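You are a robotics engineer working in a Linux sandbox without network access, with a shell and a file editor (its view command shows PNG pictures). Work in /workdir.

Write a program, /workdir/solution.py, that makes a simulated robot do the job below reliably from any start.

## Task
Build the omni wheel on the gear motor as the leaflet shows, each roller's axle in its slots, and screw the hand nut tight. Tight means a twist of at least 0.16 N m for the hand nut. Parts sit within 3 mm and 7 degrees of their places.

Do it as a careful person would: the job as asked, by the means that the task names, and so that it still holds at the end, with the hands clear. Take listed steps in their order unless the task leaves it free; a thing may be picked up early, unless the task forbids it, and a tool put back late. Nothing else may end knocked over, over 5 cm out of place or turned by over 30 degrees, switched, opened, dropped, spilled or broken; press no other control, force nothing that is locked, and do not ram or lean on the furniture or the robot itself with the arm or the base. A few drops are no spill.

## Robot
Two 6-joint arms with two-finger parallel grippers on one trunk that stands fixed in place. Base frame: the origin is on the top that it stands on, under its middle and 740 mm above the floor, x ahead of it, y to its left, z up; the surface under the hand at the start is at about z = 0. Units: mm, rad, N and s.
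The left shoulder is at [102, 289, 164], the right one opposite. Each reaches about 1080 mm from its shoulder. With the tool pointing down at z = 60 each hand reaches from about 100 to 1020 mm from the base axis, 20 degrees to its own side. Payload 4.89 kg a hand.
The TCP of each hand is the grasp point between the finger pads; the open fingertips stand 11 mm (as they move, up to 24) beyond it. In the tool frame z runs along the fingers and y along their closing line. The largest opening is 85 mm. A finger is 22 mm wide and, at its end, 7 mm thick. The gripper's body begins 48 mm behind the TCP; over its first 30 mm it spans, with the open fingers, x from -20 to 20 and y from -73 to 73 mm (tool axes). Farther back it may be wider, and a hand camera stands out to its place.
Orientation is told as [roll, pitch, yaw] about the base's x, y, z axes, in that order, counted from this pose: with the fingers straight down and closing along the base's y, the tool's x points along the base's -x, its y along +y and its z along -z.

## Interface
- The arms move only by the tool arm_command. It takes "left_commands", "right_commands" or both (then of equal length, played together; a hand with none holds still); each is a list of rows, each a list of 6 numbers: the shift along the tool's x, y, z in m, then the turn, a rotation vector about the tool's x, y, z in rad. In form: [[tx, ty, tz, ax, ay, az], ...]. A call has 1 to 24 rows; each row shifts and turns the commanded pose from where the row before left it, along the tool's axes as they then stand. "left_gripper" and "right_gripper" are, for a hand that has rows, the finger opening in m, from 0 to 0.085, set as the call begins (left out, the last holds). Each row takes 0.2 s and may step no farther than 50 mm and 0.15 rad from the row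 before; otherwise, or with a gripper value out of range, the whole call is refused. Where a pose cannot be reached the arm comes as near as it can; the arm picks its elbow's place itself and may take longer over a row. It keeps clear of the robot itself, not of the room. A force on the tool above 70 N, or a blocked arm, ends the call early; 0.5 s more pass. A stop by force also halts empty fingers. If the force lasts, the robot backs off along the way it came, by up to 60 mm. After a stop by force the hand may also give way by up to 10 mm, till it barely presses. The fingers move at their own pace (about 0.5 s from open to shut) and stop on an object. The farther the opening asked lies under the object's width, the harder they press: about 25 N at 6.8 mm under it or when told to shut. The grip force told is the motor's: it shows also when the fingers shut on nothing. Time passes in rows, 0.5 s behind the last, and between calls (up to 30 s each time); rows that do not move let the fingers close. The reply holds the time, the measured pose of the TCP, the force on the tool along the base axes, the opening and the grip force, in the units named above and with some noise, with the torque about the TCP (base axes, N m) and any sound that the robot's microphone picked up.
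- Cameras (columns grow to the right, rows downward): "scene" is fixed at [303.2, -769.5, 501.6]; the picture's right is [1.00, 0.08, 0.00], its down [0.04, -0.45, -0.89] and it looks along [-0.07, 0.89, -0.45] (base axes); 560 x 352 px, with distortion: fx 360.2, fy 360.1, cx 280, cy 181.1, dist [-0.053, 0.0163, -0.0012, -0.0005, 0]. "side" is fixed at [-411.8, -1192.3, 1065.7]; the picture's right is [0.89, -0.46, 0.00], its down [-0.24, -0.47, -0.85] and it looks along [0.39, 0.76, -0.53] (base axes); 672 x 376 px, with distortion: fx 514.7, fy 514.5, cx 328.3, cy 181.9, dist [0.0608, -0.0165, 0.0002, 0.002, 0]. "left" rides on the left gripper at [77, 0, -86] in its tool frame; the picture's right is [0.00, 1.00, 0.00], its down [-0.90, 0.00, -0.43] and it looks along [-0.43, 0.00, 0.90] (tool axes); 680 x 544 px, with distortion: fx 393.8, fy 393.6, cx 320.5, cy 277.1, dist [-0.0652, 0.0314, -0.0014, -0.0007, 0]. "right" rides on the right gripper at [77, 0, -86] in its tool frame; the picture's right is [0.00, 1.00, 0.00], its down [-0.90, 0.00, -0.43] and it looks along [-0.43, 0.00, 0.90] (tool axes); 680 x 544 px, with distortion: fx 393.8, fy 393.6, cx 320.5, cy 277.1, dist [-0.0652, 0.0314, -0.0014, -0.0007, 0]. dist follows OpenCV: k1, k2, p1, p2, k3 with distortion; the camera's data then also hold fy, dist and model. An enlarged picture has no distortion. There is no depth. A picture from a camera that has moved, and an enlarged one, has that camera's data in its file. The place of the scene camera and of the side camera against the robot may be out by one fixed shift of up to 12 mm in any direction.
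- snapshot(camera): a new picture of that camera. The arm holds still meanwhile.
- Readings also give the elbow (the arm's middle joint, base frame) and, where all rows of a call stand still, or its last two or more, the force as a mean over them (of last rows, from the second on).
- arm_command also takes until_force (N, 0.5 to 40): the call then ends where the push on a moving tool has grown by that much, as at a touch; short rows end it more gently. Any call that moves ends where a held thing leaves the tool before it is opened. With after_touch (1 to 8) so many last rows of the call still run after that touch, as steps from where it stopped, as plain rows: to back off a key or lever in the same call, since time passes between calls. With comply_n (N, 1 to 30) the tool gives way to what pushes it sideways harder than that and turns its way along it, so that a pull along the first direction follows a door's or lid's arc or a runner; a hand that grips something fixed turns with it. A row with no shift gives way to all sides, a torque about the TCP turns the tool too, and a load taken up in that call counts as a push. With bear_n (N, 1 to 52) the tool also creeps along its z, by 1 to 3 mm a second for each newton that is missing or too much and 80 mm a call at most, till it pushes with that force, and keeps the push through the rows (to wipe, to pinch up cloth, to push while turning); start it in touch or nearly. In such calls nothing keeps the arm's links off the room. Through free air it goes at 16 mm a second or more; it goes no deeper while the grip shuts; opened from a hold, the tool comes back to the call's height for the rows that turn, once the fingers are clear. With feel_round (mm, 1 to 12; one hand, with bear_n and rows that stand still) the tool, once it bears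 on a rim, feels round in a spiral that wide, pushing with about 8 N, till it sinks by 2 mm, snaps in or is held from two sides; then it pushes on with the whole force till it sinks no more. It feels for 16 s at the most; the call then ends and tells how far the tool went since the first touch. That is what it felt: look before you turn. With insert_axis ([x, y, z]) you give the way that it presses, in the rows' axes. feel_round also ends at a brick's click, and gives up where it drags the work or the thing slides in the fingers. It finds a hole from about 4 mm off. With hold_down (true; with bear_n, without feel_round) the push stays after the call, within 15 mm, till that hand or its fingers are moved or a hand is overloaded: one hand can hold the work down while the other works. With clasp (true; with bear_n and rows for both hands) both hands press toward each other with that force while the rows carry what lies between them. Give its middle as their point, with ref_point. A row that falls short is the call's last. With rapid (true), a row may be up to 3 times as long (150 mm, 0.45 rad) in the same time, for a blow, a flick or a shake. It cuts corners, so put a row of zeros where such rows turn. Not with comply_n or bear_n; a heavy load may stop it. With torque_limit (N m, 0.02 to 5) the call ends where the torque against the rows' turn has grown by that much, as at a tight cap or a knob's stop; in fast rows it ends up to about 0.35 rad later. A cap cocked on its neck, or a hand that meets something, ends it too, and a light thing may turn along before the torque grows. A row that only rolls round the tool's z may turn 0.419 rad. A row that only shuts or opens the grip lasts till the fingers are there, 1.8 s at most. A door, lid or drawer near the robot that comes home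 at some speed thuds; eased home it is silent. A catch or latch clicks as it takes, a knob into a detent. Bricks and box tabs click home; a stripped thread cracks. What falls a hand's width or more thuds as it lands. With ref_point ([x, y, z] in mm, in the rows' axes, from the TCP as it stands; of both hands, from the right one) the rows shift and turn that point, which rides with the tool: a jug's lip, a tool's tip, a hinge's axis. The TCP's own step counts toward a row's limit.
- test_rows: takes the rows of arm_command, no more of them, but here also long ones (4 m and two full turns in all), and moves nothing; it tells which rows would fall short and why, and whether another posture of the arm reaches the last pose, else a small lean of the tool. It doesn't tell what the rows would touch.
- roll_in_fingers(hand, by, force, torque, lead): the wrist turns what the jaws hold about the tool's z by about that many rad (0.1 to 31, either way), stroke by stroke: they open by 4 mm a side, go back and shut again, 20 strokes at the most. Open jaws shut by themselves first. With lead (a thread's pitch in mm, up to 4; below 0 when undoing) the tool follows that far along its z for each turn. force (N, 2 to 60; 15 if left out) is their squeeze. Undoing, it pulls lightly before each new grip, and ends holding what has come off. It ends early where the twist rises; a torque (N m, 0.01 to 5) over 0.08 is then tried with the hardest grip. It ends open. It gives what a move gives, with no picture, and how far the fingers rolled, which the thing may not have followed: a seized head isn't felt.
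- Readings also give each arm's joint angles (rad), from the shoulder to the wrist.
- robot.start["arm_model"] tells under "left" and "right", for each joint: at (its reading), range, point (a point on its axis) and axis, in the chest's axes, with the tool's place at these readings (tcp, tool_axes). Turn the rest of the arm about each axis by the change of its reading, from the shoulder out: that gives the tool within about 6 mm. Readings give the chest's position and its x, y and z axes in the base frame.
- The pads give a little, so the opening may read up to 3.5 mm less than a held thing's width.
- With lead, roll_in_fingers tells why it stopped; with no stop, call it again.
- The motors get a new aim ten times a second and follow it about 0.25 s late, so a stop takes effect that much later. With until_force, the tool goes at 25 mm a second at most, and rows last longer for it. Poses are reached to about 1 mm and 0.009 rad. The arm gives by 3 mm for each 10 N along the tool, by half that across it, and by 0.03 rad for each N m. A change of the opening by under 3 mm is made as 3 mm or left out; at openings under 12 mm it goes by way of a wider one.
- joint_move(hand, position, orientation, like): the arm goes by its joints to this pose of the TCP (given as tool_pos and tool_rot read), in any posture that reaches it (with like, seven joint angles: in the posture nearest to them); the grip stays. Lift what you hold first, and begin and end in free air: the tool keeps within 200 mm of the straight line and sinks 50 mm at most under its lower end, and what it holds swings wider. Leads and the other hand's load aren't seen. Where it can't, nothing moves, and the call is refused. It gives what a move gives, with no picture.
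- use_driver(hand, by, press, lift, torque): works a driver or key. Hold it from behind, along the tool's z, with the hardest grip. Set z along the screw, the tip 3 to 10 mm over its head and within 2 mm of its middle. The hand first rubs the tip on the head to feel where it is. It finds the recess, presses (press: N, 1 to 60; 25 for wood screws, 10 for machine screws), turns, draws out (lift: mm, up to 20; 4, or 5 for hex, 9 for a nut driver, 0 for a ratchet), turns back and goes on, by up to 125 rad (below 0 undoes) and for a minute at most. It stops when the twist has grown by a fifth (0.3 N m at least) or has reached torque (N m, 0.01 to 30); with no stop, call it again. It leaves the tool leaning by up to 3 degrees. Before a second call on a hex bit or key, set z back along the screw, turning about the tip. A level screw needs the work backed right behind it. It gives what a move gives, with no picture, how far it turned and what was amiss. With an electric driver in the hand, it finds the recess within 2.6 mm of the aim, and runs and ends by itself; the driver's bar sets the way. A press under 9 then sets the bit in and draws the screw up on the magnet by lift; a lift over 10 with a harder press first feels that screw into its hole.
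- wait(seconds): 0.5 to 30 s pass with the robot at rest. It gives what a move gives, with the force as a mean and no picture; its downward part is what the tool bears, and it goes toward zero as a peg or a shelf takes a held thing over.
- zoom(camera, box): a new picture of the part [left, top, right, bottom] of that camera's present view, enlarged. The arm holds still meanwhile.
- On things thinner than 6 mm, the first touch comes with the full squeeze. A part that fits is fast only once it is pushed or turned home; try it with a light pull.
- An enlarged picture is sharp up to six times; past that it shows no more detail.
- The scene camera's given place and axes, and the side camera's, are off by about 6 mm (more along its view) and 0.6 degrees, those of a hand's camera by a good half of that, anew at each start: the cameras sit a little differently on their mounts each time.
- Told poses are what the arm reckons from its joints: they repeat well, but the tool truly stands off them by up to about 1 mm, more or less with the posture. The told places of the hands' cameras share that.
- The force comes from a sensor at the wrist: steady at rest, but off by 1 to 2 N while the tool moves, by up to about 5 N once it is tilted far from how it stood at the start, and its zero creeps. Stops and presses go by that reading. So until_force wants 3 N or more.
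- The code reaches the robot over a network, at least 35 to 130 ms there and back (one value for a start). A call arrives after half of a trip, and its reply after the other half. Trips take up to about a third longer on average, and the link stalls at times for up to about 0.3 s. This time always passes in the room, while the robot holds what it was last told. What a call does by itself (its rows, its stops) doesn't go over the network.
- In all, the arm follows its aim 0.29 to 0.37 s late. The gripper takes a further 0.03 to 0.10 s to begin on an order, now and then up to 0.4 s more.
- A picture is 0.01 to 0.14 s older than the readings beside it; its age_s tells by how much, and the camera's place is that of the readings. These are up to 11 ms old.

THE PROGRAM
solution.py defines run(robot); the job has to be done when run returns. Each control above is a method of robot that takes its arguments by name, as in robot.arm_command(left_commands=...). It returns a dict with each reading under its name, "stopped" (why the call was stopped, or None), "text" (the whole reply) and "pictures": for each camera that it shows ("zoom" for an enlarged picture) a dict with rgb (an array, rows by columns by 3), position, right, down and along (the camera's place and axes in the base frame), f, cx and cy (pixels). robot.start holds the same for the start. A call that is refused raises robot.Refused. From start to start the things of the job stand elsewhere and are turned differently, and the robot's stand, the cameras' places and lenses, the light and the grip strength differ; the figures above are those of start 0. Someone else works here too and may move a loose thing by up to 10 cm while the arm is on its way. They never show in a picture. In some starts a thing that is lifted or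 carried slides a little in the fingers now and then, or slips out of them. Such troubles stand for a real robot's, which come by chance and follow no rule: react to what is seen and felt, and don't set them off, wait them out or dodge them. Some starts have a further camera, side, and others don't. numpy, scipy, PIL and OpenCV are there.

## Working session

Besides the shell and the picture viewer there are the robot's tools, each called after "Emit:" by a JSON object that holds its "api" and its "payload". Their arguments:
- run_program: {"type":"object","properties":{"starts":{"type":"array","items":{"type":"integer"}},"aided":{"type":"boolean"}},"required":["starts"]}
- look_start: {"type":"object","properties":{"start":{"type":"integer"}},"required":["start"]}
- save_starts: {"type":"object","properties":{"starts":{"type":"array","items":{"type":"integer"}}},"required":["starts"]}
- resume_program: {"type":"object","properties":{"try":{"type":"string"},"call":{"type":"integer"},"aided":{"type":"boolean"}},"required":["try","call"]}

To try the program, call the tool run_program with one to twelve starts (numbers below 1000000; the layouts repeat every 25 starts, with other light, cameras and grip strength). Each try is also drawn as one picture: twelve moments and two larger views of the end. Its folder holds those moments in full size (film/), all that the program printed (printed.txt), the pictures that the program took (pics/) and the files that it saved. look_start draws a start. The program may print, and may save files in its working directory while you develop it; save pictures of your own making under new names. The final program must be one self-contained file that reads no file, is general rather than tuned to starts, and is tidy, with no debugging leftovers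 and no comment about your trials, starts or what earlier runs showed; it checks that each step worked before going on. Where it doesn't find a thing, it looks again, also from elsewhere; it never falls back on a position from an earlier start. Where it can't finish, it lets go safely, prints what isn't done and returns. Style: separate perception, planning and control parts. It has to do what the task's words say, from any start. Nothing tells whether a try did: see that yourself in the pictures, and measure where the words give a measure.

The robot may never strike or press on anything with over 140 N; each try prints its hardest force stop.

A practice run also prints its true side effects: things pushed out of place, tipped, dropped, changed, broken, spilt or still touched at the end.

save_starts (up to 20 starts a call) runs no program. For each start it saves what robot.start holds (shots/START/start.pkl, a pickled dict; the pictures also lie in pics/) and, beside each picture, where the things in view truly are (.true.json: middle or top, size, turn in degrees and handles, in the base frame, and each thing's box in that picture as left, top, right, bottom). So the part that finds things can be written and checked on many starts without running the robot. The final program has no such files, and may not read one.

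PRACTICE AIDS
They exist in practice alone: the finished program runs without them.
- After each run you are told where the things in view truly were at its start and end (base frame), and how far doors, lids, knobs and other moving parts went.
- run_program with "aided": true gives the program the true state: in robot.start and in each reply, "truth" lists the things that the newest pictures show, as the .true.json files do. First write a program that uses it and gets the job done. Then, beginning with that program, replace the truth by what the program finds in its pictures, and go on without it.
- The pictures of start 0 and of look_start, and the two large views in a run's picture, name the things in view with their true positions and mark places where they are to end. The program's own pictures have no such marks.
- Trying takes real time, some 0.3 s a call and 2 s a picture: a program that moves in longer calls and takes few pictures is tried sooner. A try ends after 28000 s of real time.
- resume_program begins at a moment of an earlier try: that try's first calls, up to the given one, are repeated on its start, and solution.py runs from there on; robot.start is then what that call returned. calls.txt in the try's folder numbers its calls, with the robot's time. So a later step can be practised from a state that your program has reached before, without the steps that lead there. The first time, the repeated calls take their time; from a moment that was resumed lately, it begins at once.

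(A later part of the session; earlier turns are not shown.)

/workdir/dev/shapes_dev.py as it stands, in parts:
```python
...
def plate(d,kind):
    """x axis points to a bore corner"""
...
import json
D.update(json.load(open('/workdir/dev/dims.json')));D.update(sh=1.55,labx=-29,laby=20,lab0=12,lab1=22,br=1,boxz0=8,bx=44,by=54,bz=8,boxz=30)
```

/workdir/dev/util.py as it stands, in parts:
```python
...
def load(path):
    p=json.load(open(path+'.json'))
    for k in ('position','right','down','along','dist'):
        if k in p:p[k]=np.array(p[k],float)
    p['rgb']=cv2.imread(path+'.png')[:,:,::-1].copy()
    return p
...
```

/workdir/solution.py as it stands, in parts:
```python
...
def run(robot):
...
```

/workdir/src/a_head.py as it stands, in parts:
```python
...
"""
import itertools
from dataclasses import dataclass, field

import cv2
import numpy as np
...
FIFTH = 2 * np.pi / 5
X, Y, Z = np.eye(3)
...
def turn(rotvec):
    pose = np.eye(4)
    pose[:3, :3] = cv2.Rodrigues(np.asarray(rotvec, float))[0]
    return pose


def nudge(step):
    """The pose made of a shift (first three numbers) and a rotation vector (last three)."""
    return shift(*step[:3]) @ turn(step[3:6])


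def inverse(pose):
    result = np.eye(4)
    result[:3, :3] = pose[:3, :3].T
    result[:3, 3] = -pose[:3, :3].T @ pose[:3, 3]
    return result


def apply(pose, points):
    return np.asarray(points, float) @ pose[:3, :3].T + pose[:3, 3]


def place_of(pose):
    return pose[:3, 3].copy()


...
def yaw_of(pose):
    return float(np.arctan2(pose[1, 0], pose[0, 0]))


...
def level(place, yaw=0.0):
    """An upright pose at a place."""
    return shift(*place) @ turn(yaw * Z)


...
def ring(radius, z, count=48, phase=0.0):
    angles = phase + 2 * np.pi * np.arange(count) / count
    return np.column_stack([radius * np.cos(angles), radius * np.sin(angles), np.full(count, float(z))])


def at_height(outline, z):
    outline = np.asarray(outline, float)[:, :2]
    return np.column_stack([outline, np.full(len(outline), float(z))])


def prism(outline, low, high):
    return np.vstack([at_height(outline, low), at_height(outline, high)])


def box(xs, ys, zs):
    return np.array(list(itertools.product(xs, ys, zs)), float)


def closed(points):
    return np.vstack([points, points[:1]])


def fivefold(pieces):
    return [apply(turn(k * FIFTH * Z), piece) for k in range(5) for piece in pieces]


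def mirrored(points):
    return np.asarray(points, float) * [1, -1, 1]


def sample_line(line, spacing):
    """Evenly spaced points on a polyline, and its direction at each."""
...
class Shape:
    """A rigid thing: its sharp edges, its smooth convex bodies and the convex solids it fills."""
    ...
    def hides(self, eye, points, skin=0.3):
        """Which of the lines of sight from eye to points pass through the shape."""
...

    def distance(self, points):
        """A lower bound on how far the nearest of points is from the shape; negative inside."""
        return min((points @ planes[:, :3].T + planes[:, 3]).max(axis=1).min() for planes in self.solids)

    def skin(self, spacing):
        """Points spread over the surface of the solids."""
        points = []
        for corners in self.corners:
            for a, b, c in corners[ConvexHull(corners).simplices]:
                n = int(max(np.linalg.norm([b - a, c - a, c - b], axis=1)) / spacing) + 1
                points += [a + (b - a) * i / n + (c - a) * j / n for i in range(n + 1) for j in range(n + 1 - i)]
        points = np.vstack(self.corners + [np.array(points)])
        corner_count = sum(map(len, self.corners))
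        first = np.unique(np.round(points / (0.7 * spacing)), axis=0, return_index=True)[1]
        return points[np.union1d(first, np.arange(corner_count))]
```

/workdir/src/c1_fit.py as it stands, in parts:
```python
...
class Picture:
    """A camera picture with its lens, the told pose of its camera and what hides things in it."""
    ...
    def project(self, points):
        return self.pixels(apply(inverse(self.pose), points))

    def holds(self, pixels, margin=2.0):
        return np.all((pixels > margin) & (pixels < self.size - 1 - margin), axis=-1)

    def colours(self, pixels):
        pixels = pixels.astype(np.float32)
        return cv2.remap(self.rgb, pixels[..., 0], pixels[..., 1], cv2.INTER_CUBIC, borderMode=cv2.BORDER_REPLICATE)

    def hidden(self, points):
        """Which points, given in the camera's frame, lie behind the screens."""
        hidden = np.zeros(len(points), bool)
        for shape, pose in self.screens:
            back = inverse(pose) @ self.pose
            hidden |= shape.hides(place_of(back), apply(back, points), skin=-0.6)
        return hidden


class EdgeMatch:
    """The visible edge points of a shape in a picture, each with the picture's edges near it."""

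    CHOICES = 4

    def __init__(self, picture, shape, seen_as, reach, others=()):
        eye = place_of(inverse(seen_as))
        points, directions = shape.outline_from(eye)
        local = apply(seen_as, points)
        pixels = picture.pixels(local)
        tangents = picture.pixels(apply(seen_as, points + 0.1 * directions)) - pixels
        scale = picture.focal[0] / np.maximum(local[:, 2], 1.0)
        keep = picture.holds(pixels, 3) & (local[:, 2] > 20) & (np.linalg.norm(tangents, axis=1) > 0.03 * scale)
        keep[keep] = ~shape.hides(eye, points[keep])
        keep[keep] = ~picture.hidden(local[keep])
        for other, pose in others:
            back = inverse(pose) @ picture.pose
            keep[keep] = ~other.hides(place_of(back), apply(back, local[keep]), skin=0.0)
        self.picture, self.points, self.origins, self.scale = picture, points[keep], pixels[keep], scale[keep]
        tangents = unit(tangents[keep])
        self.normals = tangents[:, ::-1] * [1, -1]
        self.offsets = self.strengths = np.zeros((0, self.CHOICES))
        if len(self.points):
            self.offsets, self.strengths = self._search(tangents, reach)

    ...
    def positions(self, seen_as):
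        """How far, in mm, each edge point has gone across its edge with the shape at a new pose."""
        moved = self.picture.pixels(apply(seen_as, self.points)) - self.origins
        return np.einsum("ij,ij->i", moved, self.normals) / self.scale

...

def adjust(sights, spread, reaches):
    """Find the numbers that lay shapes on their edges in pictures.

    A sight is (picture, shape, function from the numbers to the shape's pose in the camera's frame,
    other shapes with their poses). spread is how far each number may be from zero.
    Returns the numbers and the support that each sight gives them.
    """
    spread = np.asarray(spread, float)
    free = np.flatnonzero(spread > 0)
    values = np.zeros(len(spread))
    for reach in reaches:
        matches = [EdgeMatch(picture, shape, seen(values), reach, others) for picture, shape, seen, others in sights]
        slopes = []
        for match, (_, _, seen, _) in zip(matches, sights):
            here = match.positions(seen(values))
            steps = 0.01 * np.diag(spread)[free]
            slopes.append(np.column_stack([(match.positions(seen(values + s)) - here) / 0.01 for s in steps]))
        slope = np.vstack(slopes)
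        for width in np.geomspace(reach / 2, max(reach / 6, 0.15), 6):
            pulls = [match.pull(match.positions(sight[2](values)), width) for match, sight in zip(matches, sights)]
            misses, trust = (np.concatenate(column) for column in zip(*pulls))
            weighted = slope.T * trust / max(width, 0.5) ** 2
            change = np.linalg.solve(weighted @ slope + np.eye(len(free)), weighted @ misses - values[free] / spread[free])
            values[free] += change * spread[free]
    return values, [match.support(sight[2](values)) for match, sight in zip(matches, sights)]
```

View /workdir/v/a.png

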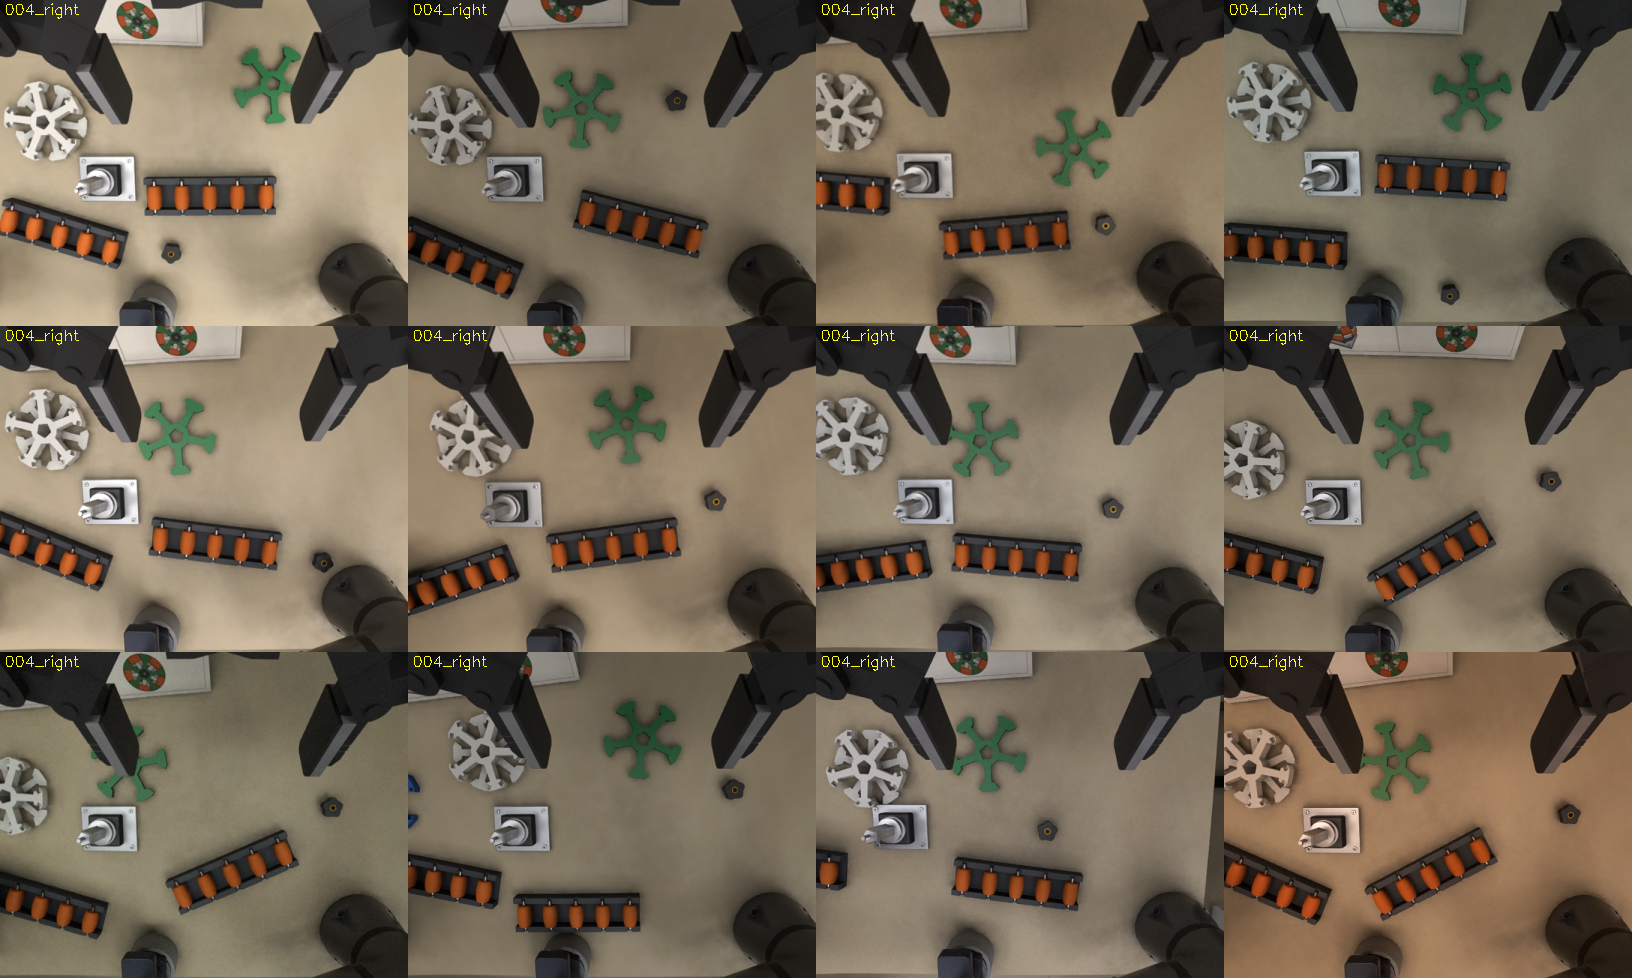

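```bash
cd /workdir; python3 - <<'E'
s=open('src/a_head.py').read()
s=s.replace("import itertools\nfrom dataclasses import dataclass, field\n","import itertools\nfrom dataclasses import dataclass\nfrom functools import cached_property, lru_cache\n")
i=s.index("    def distance(self, points):")
s=s[:i]+'''    def distance(self, points):
        """A lower bound on how far the nearest of points is from the shape; negative inside."""
        return min((points @ planes[:, :3].T + planes[:, 3]).max(axis=1).min() for planes in self.solids)

    @cached_property
    def skin(self):
        """Points about 3 mm apart all over the surface of the solids."""
        points = []
        for corners in self.corners:
            for a, b, c in corners[ConvexHull(corners).simplices]:
                n = int(np.linalg.norm([b - a, c - a, c - b], axis=1).max() / 3) + 1
                i, j = np.triu_indices(n + 1)
                points.append(a + np.outer(i, b - a) / n + np.outer(n - j, c - a) / n)
        points = np.vstack(points)
        return points[np.unique(np.round(points / 2), axis=0, return_index=True)[1]]


'''
open('src/a_head.py','w').write(s)
E
cat > src/b_models.py <<'E'
# ======================================================================================
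# Models of the parts and of the hand
# ======================================================================================

HUB_RADIUS, BORE_RADIUS, WHEEL_RADIUS = 24.0, 14.4, 74.5
SPOKE_WIDTH = 13.0
SLOT_RADIUS, SLOT_DEPTH = 60.2, 7.2
ROLLER_RADIUS, PIN_RADIUS, CRADLE_HEIGHT = 14.05, 2.2, 20.0
FLANGE_TOP, STUD_TOP = 45.3, 110.5
NUT_WIDTH, THREAD_PITCH = 36.5, 1.25


@dataclass(eq=False)
class Kind:
    """What is known of a sort of thing beforehand."""

    name: str
    shape: Shape
    colour: str = ""
    outline: list = ()        # lines that show from above, all at the height `top`
    patches: np.ndarray = ()  # points within the outline that have the thing's colour
    top: float = 0.0
    period: float = FIFTH     # the turn about z after which it looks the same
    rest: float = 0.0         # the height of its origin where it usually lies
    spoke: float = 0.0        # a plate's upper spokes point this way from a corner of its bore
    tips: float = 0.0         # how high on it the fingertips take it


@dataclass(eq=False)
class Thing:
    kind: Kind
    pose: np.ndarray

    @property
    def place(self):
        return place_of(self.pose)


def beside_gap(radius, side):
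    """A point of a spoke's head, given along and across the middle line of the gap beside it."""
    return apply(turn(FIFTH / 2 * Z), [radius, -side, 0])[:2]


def spoke_model(low, high, slotted):
    """Edges, solids and the top outline of a spoke along x."""
    root, neck, throat, shoulder = (23.0, 6.9), (54.15, 6.1), (56.15, 8.1), (56.15, 11.55)
    tip, rim, crown = beside_gap(66.6, 23.7), (72.8, 13.2), (73.2, 0.0)
    runs = [[root, neck], [throat, shoulder], [tip, rim], [rim, crown]]
    edges = [at_height(run, z) for run in runs for z in (low, high)] + [at_height([shoulder, tip], low)]

    def solid(half, top):
        return np.vstack([prism(half, low, top), mirrored(prism(half, low, top))])

    solids = [solid([root, (56.15, 6.1)], high)]
    if slotted:
        def slot(offset, side):
            return beside_gap(SLOT_RADIUS + offset, side)
        mouth = [slot(-4.87, 23.7), slot(-4.87, 32), slot(4.87, 32), slot(4.87, 23.7)]
        edges += [at_height(mouth[k:k + 2], high) for k in range(3)]
        edges += [at_height([slot(wall, 23.7), slot(wall, 32)], high - 1.35) for wall in (-3.47, 3.47)]
        edges += [at_height([slot(-3.47, 23.7), slot(3.47, 23.7)], high - SLOT_DEPTH)]
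        solids += [solid([shoulder, tip, rim, crown], high - SLOT_DEPTH),
                   solid([(56.15, 6.1), slot(-4.87, 32), (73.2, 5)], high)]
    else:
        edges += [at_height([shoulder, tip], high)]
        solids += [solid([shoulder, tip, rim, crown], high)]
    outline = at_height([root, neck, throat, shoulder, tip, rim, crown], high)
    return edges + [mirrored(edge) for edge in edges], solids, [outline, mirrored(outline)]


def plate_kind(colour, tiers, tips):
    """A spoke plate from its tiers of spokes (turn, low, high, slotted). x points to a corner of the bore."""
    edges, solids = [], []
    for angle, low, high, slotted in tiers:
        more_edges, more_solids, outline = ([apply(turn(angle * Z), piece) for piece in pieces]
                                            for pieces in spoke_model(low, high, slotted))
        edges += more_edges
        solids += more_solids
    spoke, _, top, _ = tiers[-1]
    upper = [ring(HUB_RADIUS, top, 60, spoke)[3:10], ring(BORE_RADIUS, top, 5)[:2]]
    edges += upper + [ring(HUB_RADIUS, 0, 60, tiers[0][0])[3:10], ring(BORE_RADIUS, 0, 5)[:2]]
    solids += [prism(np.vstack([ring(BORE_RADIUS, 0, 5)[:2], ring(HUB_RADIUS, 0, 20)[:5]]), 0, top)]
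    patches = np.vstack([ring(radius, top, 5, spoke) for radius in (20, 32, 44, 56, 66)])
    return Kind(f"{colour} plate", Shape(fivefold(edges), (), fivefold(solids)), colour,
                fivefold(outline + upper), patches, top, spoke=spoke, tips=tips)


def roller_kind():
    """A barrel on an axle along x."""
    def barrel(around, stations):
        profile = [(x, ROLLER_RADIUS - 3.45 * (x / 22.2) ** 2) for x in np.linspace(-20, 20, stations)]
        profile += [(end * (20 + 2.2 * np.sin(a)), 9.05 + 2.2 * np.cos(a)) for a in (0.5, 1, 1.57) for end in (-1, 1)]
        return np.vstack([ring(radius, x, around) for x, radius in profile])[:, [2, 0, 1]]

    def axle(around):
        return prism(ring(PIN_RADIUS, 0, around), -30.15, 30.15)[:, [2, 0, 1]]

    flat = barrel(4, 7)[:, :2]
    outline = closed(at_height(flat[ConvexHull(flat).vertices], 0))
    shape = Shape((), [barrel(48, 13), axle(24)], [barrel(12, 5), axle(8)], spacing=1.0)
    return Kind("roller", shape, "orange", [outline], box((-16, -8, 0, 8, 16), (-7, 0, 7), [0]),
                period=np.pi, rest=CRADLE_HEIGHT)


def nut_kind():
    """A knob with five lobes, one along x, and a brass insert."""
    angles = np.linspace(0, 2 * np.pi, 101)
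    lobes = (18.15 + 1.78 * np.cos(5 * angles))[:, None] * np.column_stack([np.cos(angles), np.sin(angles)])
    upper = [at_height(lobes, 18.4), closed(ring(4.6, 18.6, 24)), closed(ring(5.87, 18.6, 24))]
    solids = fivefold([prism(np.vstack([lobes[95:100], lobes[:6], [(0, 0)]]), 6.1, 18.4)])
    solids += [prism(ring(16.4, 0, 15), 6.1, 18.4), prism(ring(9, 0, 10), 0, 6.1)]
    shape = Shape(upper + [at_height(lobes, 6.1)], (), solids, spacing=1.0)
    return Kind("hand nut", shape, "black", upper[::2], ring(12, 18.4, 10), 18.4, tips=6.0)


def shaft_kind():
    """The motor's five-sided shaft, with a corner along x, and the threaded stud on it."""
    foot, head, crown = (closed(ring(r, z, 5)) for r, z in ((13.65, FLANGE_TOP), (13.65, 93.6), (11.25, 96.7)))
    edges = [run[k:k + 2] for run in (foot, head, crown) for k in range(5)]
    edges += [np.array([foot[k], head[k]]) for k in range(5)]
    edges += [closed(ring(22.5, FLANGE_TOP)), closed(ring(3.0, STUD_TOP, 24))]
    solids = [prism(ring(22.5, 0, 16), 0, FLANGE_TOP), np.vstack([foot, head, crown]),
              np.vstack([prism(ring(4, 0, 12), 96.7, STUD_TOP - 1), ring(3, STUD_TOP, 12)])]
    return Kind("shaft", Shape(edges, (), solids, spacing=1.0))


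def motor_kind():
    """The gear motor's housing on its base plate."""
    corners = closed(at_height([(43.5, 53.7), (-43.5, 53.7), (-43.5, -53.7), (43.5, -53.7)], 7.6))
    edges = [corners[k:k + 2] for k in range(4)]
    edges += [closed(ring(4.3, 10.3, 16) + screw) for screw in box((-35.1, 35.1), (-45.1, 45.1), [0])]
    solids = [box((-43.5, 43.5), (-53.7, 53.7), (0, 7.6)), box((-30, 30), (-30, 30), (0, 28)),
              prism(ring(25.5, 0, 16), 0, 36)]
    patches = np.vstack([box((-20, 0, 20), (-47, 47), [7.6]), box((-38, 38), (-25, 0, 25), [7.6])])
    return Kind("gear motor", Shape(edges, (), solids), "white", edges[:4], patches, 7.6, np.pi)


def cradle_kind():
    """The stretch of a roller holder round one roller, in that roller's frame."""
    rails = [box((side * 24, side * 36), (-26, 26), (-CRADLE_HEIGHT, 2)) for side in (-1, 1)]
    return Kind("roller holder", Shape((), (), rails + [box((-36, 36), (-26, 26), (-CRADLE_HEIGHT, -16))]))


BLUE = plate_kind("blue", [(0, 0, 13.4, True)], tips=2.5)
WHITE = plate_kind("white", [(0, 0, 8.7, False), (FIFTH / 2, 14.9, 28.6, True)], tips=13.5)
GREEN = plate_kind("green", [(FIFTH / 2, 0, 9.3, False)], tips=2.0)
ROLLER, NUT, SHAFT, MOTOR, CRADLE = roller_kind(), nut_kind(), shaft_kind(), motor_kind(), cradle_kind()


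def finger_reach(width):
    """How far the fingertips stand beyond the TCP at an opening."""
    return np.sqrt(57.5 ** 2 - (width / 2 - 5.7) ** 2) - 33


@lru_cache(maxsize=None)
def hand_shape(width):
    """The gripper and its camera in the tool's frame, at an opening in whole mm."""
    def link(half_width, joints, radius):
        discs = np.vstack([ring(radius, 0, 8, np.pi / 8)[:, :2] + joint for joint in joints])
        return prism(discs, -half_width, half_width)[:, [2, 0, 1]]

    pad, tip = width / 2, finger_reach(width)
    swing = 0.8 * (1 - width / 85) - 0.117
    knuckle, heel = (pad + 7.5, tip - 44.5), (pad + 25.5, tip - 51)
    crank = (30.6 + 31.7 * np.cos(swing), -83.5 + 31.7 * np.sin(swing))
    profile = [(pad, tip), (pad + 7.5, tip), (pad + 14, tip - 19), (pad + 15, tip - 38), (pad, tip - 38)]
    finger = [prism(profile, -11, 11)[:, [2, 0, 1]],
              link(13.5, [(pad + 8.5, tip - 36), knuckle, heel], 7),
              link(13.5, [heel, crank, (30.6, -83.5)], 7),
              link(19.5, [knuckle, (13.2, -77.5)], 7)]
    body = [box((-20, 20), (-38, 38), (-78, -58)), prism(ring(45, 0, 12), -190, -75),
            box((30, 100), (-24, 24), (-120, -88))]
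    return Shape((), (), finger + [mirrored(solid) for solid in finger] + body)


E
python3 - <<'E'
s=open('/workdir/src/c1_fit.py').read()
i=s.index("def adjust(")
s=s[:i]+'''def adjust(sights, spread, reaches):
    """Find the numbers that lay shapes on their edges in pictures.

    A sight is (picture, shape, function from the numbers to the shape's pose in the camera's frame,
    things that may hide it). spread is how far each number may be from zero.
    Returns the numbers and the support that each sight gives them.
    """
    spread = np.asarray(spread, float)
    free = np.flatnonzero(spread > 0)
    values = np.zeros(len(spread))
    for reach in reaches:
        matches = [(EdgeMatch(picture, shape, seen(values), reach, others), seen)
                   for picture, shape, seen, others in sights]
        slope = np.vstack([
            np.column_stack([match.positions(seen(values + step)) for step in 0.01 * np.diag(spread)[free]])
            - match.positions(seen(values))[:, None] for match, seen in matches]) / 0.01
        share = np.concatenate([np.full(len(match.points), 60 / (60 + len(match.points))) for match, _ in matches])
        for width in np.geomspace(reach / 2, max(reach / 6, 0.15), 6):
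            pulls = [match.pull(match.positions(seen(values)), width) for match, seen in matches]
            misses, trust = (np.concatenate(column) for column in zip(*pulls))
            weighted = slope.T * trust * share / max(width / 2, 0.25) ** 2
            pull = weighted @ misses - values[free] / spread[free]
            values[free] += np.linalg.solve(weighted @ slope + np.eye(len(free)), pull) * spread[free]
    return values, [match.support(seen(values)) for match, seen in matches]


def fit(pictures, thing, spread, others=(), reaches=(4, 2, 1)):
    """The thing, shifted and turned within spread (along its own axes) onto its edges, and their support."""
    def sight(picture):
        start = inverse(picture.pose) @ thing.pose
        return picture, thing.kind.shape, lambda values: start @ nudge(values), others

    values, support = adjust([sight(picture) for picture in pictures], spread, reaches)
    return Thing(thing.kind, thing.pose @ nudge(values)), max(support)


'''
s=s.replace('''        for other, pose in others:
            back = inverse(pose) @ picture.pose
            keep[keep] = ~other.hides(place_of(back), apply(back, local[keep]), skin=0.0)
''','''        keep[keep] = ~picture.hidden(local[keep], others)
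''').replace('''        keep[keep] = ~picture.hidden(local[keep])
''','')
i=s.index("    def hidden(self, points):");j=s.index("class EdgeMatch")
s=s[:i]+'''    def hidden(self, points, others=()):
        """Which points, given in the camera's frame, lie behind the hand or behind other things."""
        hidden = np.zeros(len(points), bool)
        screens = [(shape, pose, -0.6) for shape, pose in self.screens]
        for shape, pose, skin in screens + [(other.kind.shape, other.pose, 0.0) for other in others]:
            back = inverse(pose) @ self.pose
            hidden |= shape.hides(place_of(back), apply(back, points), skin)
        return hidden


'''+s[j:]
open('/workdir/src/c1_fit.py','w').write(s)
E
cat > src/c2_find.py <<'E'
def has_colour(rgb, colour):
    """Which of the colours rgb pass for the named one under any usual light."""
    red, green, blue = np.moveaxis(rgb + 4.0, -1, 0)
    if colour == "orange":
        return (green < 0.6 * red) & (blue < 0.4 * red) & (red > 45)
    if colour == "blue":
        return (blue > 1.25 * red) & (blue > 1.1 * green)
    if colour == "green":
        return (green > 1.2 * red) & (green > 1.1 * blue)
    brightest, darkest = np.max(rgb, axis=-1), np.min(rgb, axis=-1)
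    if colour == "white":
        return (darkest > 70) & (darkest > 0.58 * brightest)
    return (brightest < 110) & (brightest - darkest < 28)


def colour_share(picture, thing, others=()):
    """The share of the thing's visible patches that have its colour in the picture."""
    local = apply(inverse(picture.pose) @ thing.pose, thing.kind.patches)
    pixels = picture.pixels(local)
    visible = picture.holds(pixels) & ~picture.hidden(local, others)
    return float(has_colour(picture.colours(pixels[None])[0], thing.kind.colour)[visible].mean()) if visible.any() else 0.0


@lru_cache(maxsize=None)
def templates(kind):
    """The cell size for searching a kind, and for each yaw its edge directions and patches on that grid."""
    sampled = [sample_line(line, 0.5) for line in kind.outline]
    points, directions = (np.vstack(column) for column in zip(*sampled))
    radius = np.linalg.norm(points[:, :2], axis=1).max()
    cell = 2.0 if radius > 40 else 1.25
    half = int(radius / cell) + 2

    def raster(places, values):
        grid = np.zeros((2 * half + 1, 2 * half + 1), np.float32)
        columns, rows = np.round(places[:, :2] / cell).astype(int).T + half
        np.add.at(grid, (rows, columns), values / len(places))
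        return grid

    found = []
    for yaw in np.linspace(0, kind.period, int(kind.period * radius / (2 * cell)), endpoint=False):
        pose = turn(yaw * Z)
        doubled = 2 * (np.arctan2(directions[:, 1], directions[:, 0]) + yaw + np.pi / 2)
        found.append((yaw, raster(apply(pose, points), np.cos(doubled)), raster(apply(pose, points), np.sin(doubled)),
                      raster(apply(pose, kind.patches), np.ones(len(kind.patches)))))
    return cell, found


def likely_poses(picture, kind, area, height, count):
    """Upright poses at a height, within area (x0, y0, x1, y1), where the picture looks most like the kind."""
    cell, found = templates(kind)
    xs, ys = np.arange(area[0] - 75, area[2] + 75, cell), np.arange(area[1] - 75, area[3] + 75, cell)
    grid = np.stack([*np.meshgrid(xs, ys), np.full((len(ys), len(xs)), height + kind.top)], axis=-1)
    pixels = picture.project(grid).astype(np.float32)
    smoothing = 0.3 * cell * picture.focal[0] / (picture.pose[2, 3] - height - kind.top)
    view = cv2.remap(cv2.GaussianBlur(picture.rgb, (0, 0), max(smoothing, 0.3)), pixels[..., 0], pixels[..., 1],
                     cv2.INTER_LINEAR, borderMode=cv2.BORDER_REPLICATE)
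    inside = picture.holds(pixels)
    along_x, along_y = cv2.Sobel(view, -1, 1, 0) / 8, cv2.Sobel(view, -1, 0, 1) / 8
    scale = inside / ((along_x ** 2 + along_y ** 2).sum(axis=2) + 100)
    fields = [(along_x ** 2 - along_y ** 2).sum(axis=2) * scale, (2 * along_x * along_y).sum(axis=2) * scale,
              has_colour(view, kind.colour) & inside]
    fields = [cv2.GaussianBlur(field.astype(np.float32), (0, 0), 0.6) for field in fields]
    best, best_yaw = np.zeros(inside.shape, np.float32), np.zeros(inside.shape)
    for yaw, *kernels in found:
        cosine, sine, colour = (cv2.filter2D(field, -1, kernel, borderType=cv2.BORDER_CONSTANT)
                                for field, kernel in zip(fields, kernels))
        score = (cosine + sine) * colour
        best_yaw[score > best] = yaw
        best = np.maximum(best, score)
    best *= inside & np.all((grid[..., :2] >= area[:2]) & (grid[..., :2] <= area[2:]), axis=-1)
    poses = []
    while len(poses) < count and best.max() > 0.12:
        row, column = np.unravel_index(best.argmax(), best.shape)
        poses.append(level((xs[column], ys[row], height), best_yaw[row, column]))
        if DEV: DEV.scores.append(best.max())  #DEV
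        cv2.circle(best, (int(column), int(row)), int(20 / cell), 0, -1)
    return poses


def find(picture, kind, area, count=1, height=None):
    """The things of a kind that the picture shows within area, each with the support of its edges."""
    found = []
    for pose in likely_poses(picture, kind, area, kind.rest if height is None else height, count + 2):
        thing, support = fit([picture], Thing(kind, pose), (4, 4, 2, 0, 0, 0.1), reaches=(4, 2))
        if DEV: DEV.found(thing, support, colour_share(picture, thing))  #DEV
        if support > 0.5 and colour_share(picture, thing) > 0.7:
            found.append((thing, support))
    return sorted(found, key=lambda entry: -entry[1])[:count]


E
cat > dev/build.py <<'E'
import glob,sys
final='final' in sys.argv
out=''
for f in sorted(glob.glob('/workdir/src/*.py')):
    if 'dev' in f.split('/')[-1] and final: continue
    for l in open(f):
        if l.rstrip().endswith('#DEV') and final: continue
        out+=l
open('/workdir/solution.py' if 'lib' not in sys.argv else '/workdir/dev/lib.py','w').write(out.rstrip()+'\n')
E
cat > src/b_z_dev.py <<'E'
class _Dev:
    scores = []
    verbose = False
    n = 0
    def found(self, thing, support, share):
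        if self.verbose: print('   cand', thing.kind.name, np.round(thing.place, 1), 'yaw %.1f sup %.2f col %.2f' % (np.degrees(yaw_of(thing.pose)), support, share))
    def draw(self, picture, things, name):
        im = np.clip(picture.rgb, 0, 255).astype(np.uint8)[:, :, ::-1].copy()
        for t in things:
            m = EdgeMatch(picture, t.kind.shape, inverse(picture.pose) @ t.pose, 1, [o for o in things if o is not t])
            for u, v in m.origins: cv2.circle(im, (int(u * 16), int(v * 16)), 10, (0, 255, 255), -1, cv2.LINE_AA, 4)
        self.n += 1
        cv2.imwrite(name if name.endswith('.png') else 'dbg_%03d_%s.jpg' % (self.n, name), im)
        return im
def fmt(pose):
    return '(%.1f %.1f %.1f | %.1f %.1f %.1f)' % (*pose[:3, 3], *np.degrees(Rotation.from_matrix(pose[:3, :3]).as_euler('xyz')))
def tfmt(pose):
    return fmt(pose @ np.diag([-1., 1, -1, 1]))
DEV = _Dev()


E
cat > dev/t_find.py <<'E'
import sys,glob,json,time;sys.path.insert(0,'/workdir/dev')
from lib import *
from util import load
def truth(n):
    T={}
    for f in glob.glob(f'/workdir/shots/{n}/pics/*.true.json'):
        for t in json.load(open(f))['things']: T[(t['name'],tuple(t['centre']))]=t
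    return list(T.values())
MOUNT=np.eye(4);MOUNT[:3,:3]=np.column_stack([[0,1,0],[-.9024,0,-.431],[-.431,0,.9024]]);MOUNT[:3,3]=77,0,-86
if __name__=='__main__':
  for n in map(int,sys.argv[1:]):
    T=truth(n);print('start',n)
    for f in sorted(glob.glob(f'/workdir/runs/006_start{n}/pics/0*[1-9]_*.json')):
        p=Picture(load(f[:-5]));p.screens=[(hand_shape(85),p.pose@inverse(MOUNT))];t0=time.time();line=''
        for k in (MOTOR,BLUE,WHITE,GREEN,NUT,ROLLER):
            DEV.scores.clear()
            poses=likely_poses(p,k,(-20,-480,600,660),k.rest,12 if k is ROLLER else 3)
            line+='\n    '+k.name+': '
            for pose,sc in zip(poses,DEV.scores):
                th,sup=fit([p],Thing(k,pose),(4,4,2,0,0,.1),reaches=(4,2))
                c=[t['centre'] for t in T if t['name'].replace('spoke ','')==k.name] or [[270,80,0]]
                e=min(np.hypot(*(th.place-q)[:2]) for q in np.array(c))
                line+='%s%.2f/%.2f/%.2f '%('' if e<10 else 'X(%d,%d)'%tuple(th.place[:2]),sc,sup,colour_share(p,th))
                if k is MOTOR and e<10: line+=fmt(th.pose)
        print(' ',f[-14:],'%.1fs'%(time.time()-t0),line)
E
python3 dev/build.py lib; python3 dev/t_find.py 0 9 11
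```

```text
start 0
  002_right.json 7.4s 
    gear motor: 0.75/0.84/1.00 (267.4 81.2 -2.8 | 0.0 0.0 0.1)X(569,-65)0.51/0.49/1.00 X(267,116)0.40/0.45/1.00 
    blue plate: 
    white plate: 0.53/0.86/1.00 X(323,118)0.15/0.15/0.96 X(373,167)0.14/0.21/1.00 
    green plate: 0.61/0.88/1.00 
    hand nut: X(587,71)0.25/0.00/0.00 X(586,-311)0.22/0.33/1.00 X(372,152)0.18/0.32/0.50 
    roller: 0.58/0.93/1.00 0.55/0.87/1.00 0.52/0.89/1.00 0.52/0.89/1.00 0.47/0.86/1.00 X(579,210)0.18/0.58/0.40 X(255,-226)0.17/0.36/0.60 X(539,-2)0.16/0.32/0.27 X(582,10)0.15/0.47/0.20 X(569,32)0.15/0.40/0.33 
  004_right.json 7.4s 
    gear motor: 0.73/0.84/1.00 (265.8 81.3 -2.3 | 0.0 0.0 0.2)X(265,102)0.44/0.51/0.75 X(265,58)0.37/0.48/1.00 
    blue plate: 
    white plate: 0.62/0.86/1.00 X(318,108)0.16/0.19/0.92 X(378,167)0.15/0.24/0.96 
    green plate: 0.48/0.89/1.00 
    hand nut: 0.69/0.79/1.00 X(408,-284)0.25/0.31/1.00 X(402,42)0.24/0.00/0.00 
    roller: 0.76/0.73/1.00 0.75/0.70/1.00 0.73/0.68/1.00 0.73/0.64/1.00 0.72/0.65/1.00 0.71/0.66/1.00 0.71/0.85/1.00 0.71/0.80/1.00 0.69/0.85/1.00 0.56/0.65/1.00 X(255,-226)0.22/0.38/0.60 X(252,-11)0.18/0.33/0.60 
  /006_left.json 7.4s 
    gear motor: X(590,258)0.51/0.45/1.00 0.44/0.89/1.00 (269.0 77.7 -1.4 | 0.0 0.0 179.4)X(290,68)0.29/0.26/1.00 
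    blue plate: 0.67/0.83/1.00 
    white plate: 0.63/0.80/1.00 X(326,482)0.14/0.14/0.72 X(299,129)0.14/0.15/0.88 
    green plate: 
    hand nut: X(363,216)0.28/0.26/0.80 X(271,60)0.25/0.25/0.90 X(285,94)0.23/0.32/0.90 
    roller: X(584,-52)0.17/0.35/0.40 X(546,0)0.17/0.43/0.40 X(591,203)0.17/0.48/0.33 X(564,181)0.15/0.54/0.47 
  /009_left.json 7.4s 
    gear motor: 0.78/0.82/1.00 (268.3 76.1 -0.9 | 0.0 0.0 -0.7)X(267,56)0.38/0.54/0.83 X(553,260)0.34/0.25/1.00 
    blue plate: 0.68/0.82/1.00 
    white plate: 0.57/0.79/1.00 X(328,482)0.15/0.17/0.80 X(325,128)0.15/0.18/1.00 
    green plate: 
    hand nut: X(135,-28)0.34/0.29/1.00 X(542,117)0.25/0.00/0.00 X(426,487)0.24/0.34/1.00 
    roller: 0.74/0.63/1.00 0.72/0.63/1.00 0.71/0.80/1.00 0.70/0.80/1.00 0.62/0.80/1.00 0.61/0.86/1.00 X(594,164)0.19/0.28/0.27 X(207,268)0.18/0.41/0.60 X(561,180)0.16/0.47/0.47 X(584,203)0.16/0.45/0.47 X(137,89)0.14/0.31/0.40 X(575,160)0.14/0.33/0.40 
start 9
  002_right.json 7.4s 
    gear motor: 0.69/0.86/1.00 (271.0 70.9 -3.7 | 0.0 0.0 -0.0)X(271,92)0.40/0.46/0.75 X(596,-2)0.34/0.46/0.92 
    blue plate: 
    white plate: 0.60/0.83/1.00 X(336,91)0.14/0.14/0.92 
    green plate: 0.49/0.90/1.00 
    hand nut: X(345,-337)0.58/0.77/1.00 X(273,87)0.28/0.29/0.80 X(381,152)0.28/0.33/1.00 
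    roller: X(568,272)0.18/0.59/0.47 X(592,99)0.15/0.60/0.67 X(557,56)0.13/0.37/0.50 
  004_right.json 7.5s 
    gear motor: X(268,69)0.72/0.83/1.00 0.34/0.50/0.75 (268.9 89.6 -2.5 | 0.0 0.0 -0.0)X(183,59)0.34/0.38/0.83 
    blue plate: 
    white plate: 0.45/0.85/1.00 X(337,91)0.13/0.17/0.91 
    green plate: 0.50/0.88/1.00 
    hand nut: X(345,-337)0.62/0.78/1.00 X(443,95)0.28/0.00/0.00 X(172,124)0.27/0.37/0.90 
    roller: X(95,-35)0.67/0.71/1.00 X(145,147)0.66/0.67/1.00 X(97,-142)0.66/0.78/1.00 X(96,-88)0.66/0.74/1.00 X(94,16)0.65/0.67/1.00 X(155,197)0.63/0.55/1.00 X(164,247)0.60/0.54/1.00 X(94,67)0.57/0.58/1.00 X(117,-144)0.18/0.32/0.60 X(163,139)0.13/0.34/0.67 X(113,64)0.13/0.26/0.60 X(174,296)0.13/0.64/1.00 
  /006_left.json 7.4s 
    gear motor: X(560,341)0.52/0.50/1.00 0.46/0.51/0.92 (274.4 80.8 -2.4 | 0.0 0.0 0.3)X(568,258)0.32/0.48/0.92 
    blue plate: 0.62/0.82/1.00 
    white plate: 0.66/0.83/1.00 
    green plate: 
    hand nut: X(276,67)0.34/0.31/1.00 X(425,180)0.29/0.39/0.80 X(372,143)0.26/0.36/0.70 
    roller: X(561,79)0.18/0.50/0.33 X(597,37)0.17/0.39/0.40 X(548,258)0.16/0.52/0.47 X(583,254)0.16/0.39/0.27 X(565,288)0.15/0.34/0.60 X(566,243)0.15/0.51/0.40 X(548,281)0.12/0.41/0.33 
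  /009_left.json 7.3s 
    gear motor: 0.77/0.81/1.00 (266.9 80.0 -3.8 | 0.0 0.0 0.1)X(546,355)0.42/0.34/1.00 X(181,73)0.41/0.43/1.00 
    blue plate: 0.64/0.83/1.00 
    white plate: 0.31/0.73/1.00 X(329,355)0.14/0.14/0.80 X(315,128)0.13/0.13/0.92 
    green plate: 
    hand nut: X(124,93)0.28/0.38/0.80 X(406,493)0.26/0.45/1.00 X(371,143)0.25/0.44/0.70 
    roller: 0.70/0.57/1.00 0.69/0.58/1.00 0.69/0.65/1.00 0.68/0.66/1.00 0.67/0.63/1.00 0.65/0.47/1.00 0.64/0.35/1.00 0.62/0.52/1.00 X(109,82)0.21/0.43/0.73 X(204,360)0.19/0.39/0.60 X(555,248)0.17/0.43/0.33 X(542,266)0.15/0.41/0.40 
start 11
  002_right.json 7.3s 
    gear motor: 0.71/0.85/1.00 (264.4 75.8 3.0 | 0.0 0.0 0.2)X(599,-113)0.38/0.27/1.00 X(589,-96)0.32/0.47/0.92 
    blue plate: 
    white plate: 0.41/0.88/1.00 
    green plate: 0.58/0.91/1.00 
    hand nut: 0.67/0.78/1.00 X(590,56)0.25/0.38/1.00 X(593,-350)0.21/0.27/0.00 
    roller: 0.40/0.77/1.00 X(592,212)0.24/0.39/0.40 X(569,163)0.21/0.62/0.47 X(248,-201)0.19/0.36/0.60 X(587,-13)0.18/0.31/0.47 X(558,-47)0.17/0.45/0.47 X(550,162)0.16/0.39/0.47 X(588,-58)0.16/0.48/0.33 X(561,-25)0.15/0.44/0.47 X(568,210)0.14/0.57/0.33 X(553,193)0.13/0.59/0.33 
  004_right.json 7.4s 
    gear motor: 0.70/0.80/1.00 (266.8 75.9 5.1 | 0.0 0.0 0.0)X(266,96)0.28/0.50/0.58 X(389,193)0.19/0.28/0.83 
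    blue plate: 
    white plate: 0.46/0.85/1.00 X(382,194)0.12/0.22/0.80 
    green plate: 0.50/0.91/1.00 
    hand nut: 0.69/0.78/1.00 X(534,63)0.25/0.47/1.00 X(392,-324)0.23/0.50/0.00 
    roller: 0.74/0.86/1.00 0.74/0.79/1.00 0.73/0.83/1.00 0.72/0.83/1.00 0.72/0.59/1.00 0.71/0.81/1.00 0.70/0.82/1.00 X(181,271)0.68/0.78/1.00 0.68/0.76/1.00 X(249,-203)0.21/0.30/0.60 X(141,-7)0.18/0.34/0.60 X(130,114)0.18/0.30/0.73 
  /006_left.json 7.6s 
    gear motor: 0.57/0.89/1.00 (269.9 78.5 2.4 | 0.0 0.0 -0.5)X(572,212)0.43/0.41/1.00 X(588,47)0.33/0.41/1.00 
    blue plate: 0.65/0.86/1.00 
    white plate: 0.66/0.82/1.00 X(471,475)0.13/0.17/0.64 
    green plate: 
    hand nut: X(272,56)0.33/0.31/1.00 X(358,231)0.27/0.32/0.90 X(565,160)0.22/0.39/0.44 
    roller: X(568,-45)0.21/0.34/0.47 X(575,159)0.19/0.62/0.50 X(556,136)0.17/0.48/0.47 
  /009_left.json 8.0s 
    gear motor: 0.76/0.84/1.00 (270.3 77.9 1.2 | 0.0 0.0 -0.3)X(270,57)0.43/0.52/0.75 X(569,213)0.36/0.50/0.92 
    blue plate: 0.23/0.83/1.00 
    white plate: 0.56/0.80/1.00 X(231,80)0.13/0.16/0.96 X(339,130)0.12/0.15/0.88 
    green plate: 
    hand nut: X(163,5)0.27/0.34/1.00 X(398,248)0.25/0.33/0.90 X(269,57)0.24/0.37/0.70 
    roller: 0.74/0.80/1.00 0.73/0.62/1.00 0.73/0.81/1.00 0.72/0.79/1.00 0.65/0.86/1.00 0.62/0.73/1.00 X(145,-12)0.21/0.42/0.73 X(233,305)0.19/0.34/0.53 X(137,108)0.17/0.31/0.60 X(569,160)0.16/0.43/0.40 X(205,257)0.14/0.33/0.60 X(162,161)0.14/0.31/0.60 
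```

```bash
cd /workdir; python3 -m cProfile -s tottime dev/t_find.py 0 | grep -A22 tottime | cut -c1-150
```

```text
   ncalls  tottime  percall  cumtime  percall filename:lineno(function)
     1956   28.219    0.014   28.219    0.014 {filter2D}
    12778    1.401    0.000    1.401    0.000 {method 'reduce' of 'numpy.ufunc' objects}
       24    0.845    0.035   31.246    1.302 lib.py:580(likely_poses)
     2208    0.485    0.000    0.549    0.000 lib.py:405(pixels)
     3765    0.222    0.000    0.223    0.000 lib.py:48(apply)
      390    0.178    0.000    0.439    0.001 lib.py:159(hides)
      555    0.156    0.000    0.156    0.000 {remap}
     2232    0.082    0.000    0.084    0.000 shape_base.py:380(stack)
      100    0.081    0.001    0.081    0.001 {GaussianBlur}
    64/61    0.065    0.001    0.070    0.001 {built-in method _imp.create_dynamic}
      410    0.063    0.000    0.219    0.001 lib.py:419(holds)
        4    0.049    0.012    0.049    0.012 {imread}
       48    0.041    0.001    0.041    0.001 {Sobel}
      363    0.041    0.000    0.041    0.000 {built-in method marshal.loads}
      152    0.040    0.000    0.197    0.001 lib.py:458(_search)
       78    0.032    0.000    1.037    0.013 lib.py:497(adjust)
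      718    0.032    0.000    0.032    0.000 {method 'read' of '_io.BufferedReader' objects}
      156    0.030    0.000    0.065    0.000 lib.py:145(outline_from)
       99    0.027    0.000    0.414    0.004 lib.py:533(has_colour)
     5024    0.025    0.000    0.025    0.000 _methods.py:98(_clip)
        1    0.025    0.025   33.025   33.025 t_find.py:1(<module>)
     3103    0.022    0.000    0.022    0.000 {Rodrigues}
```

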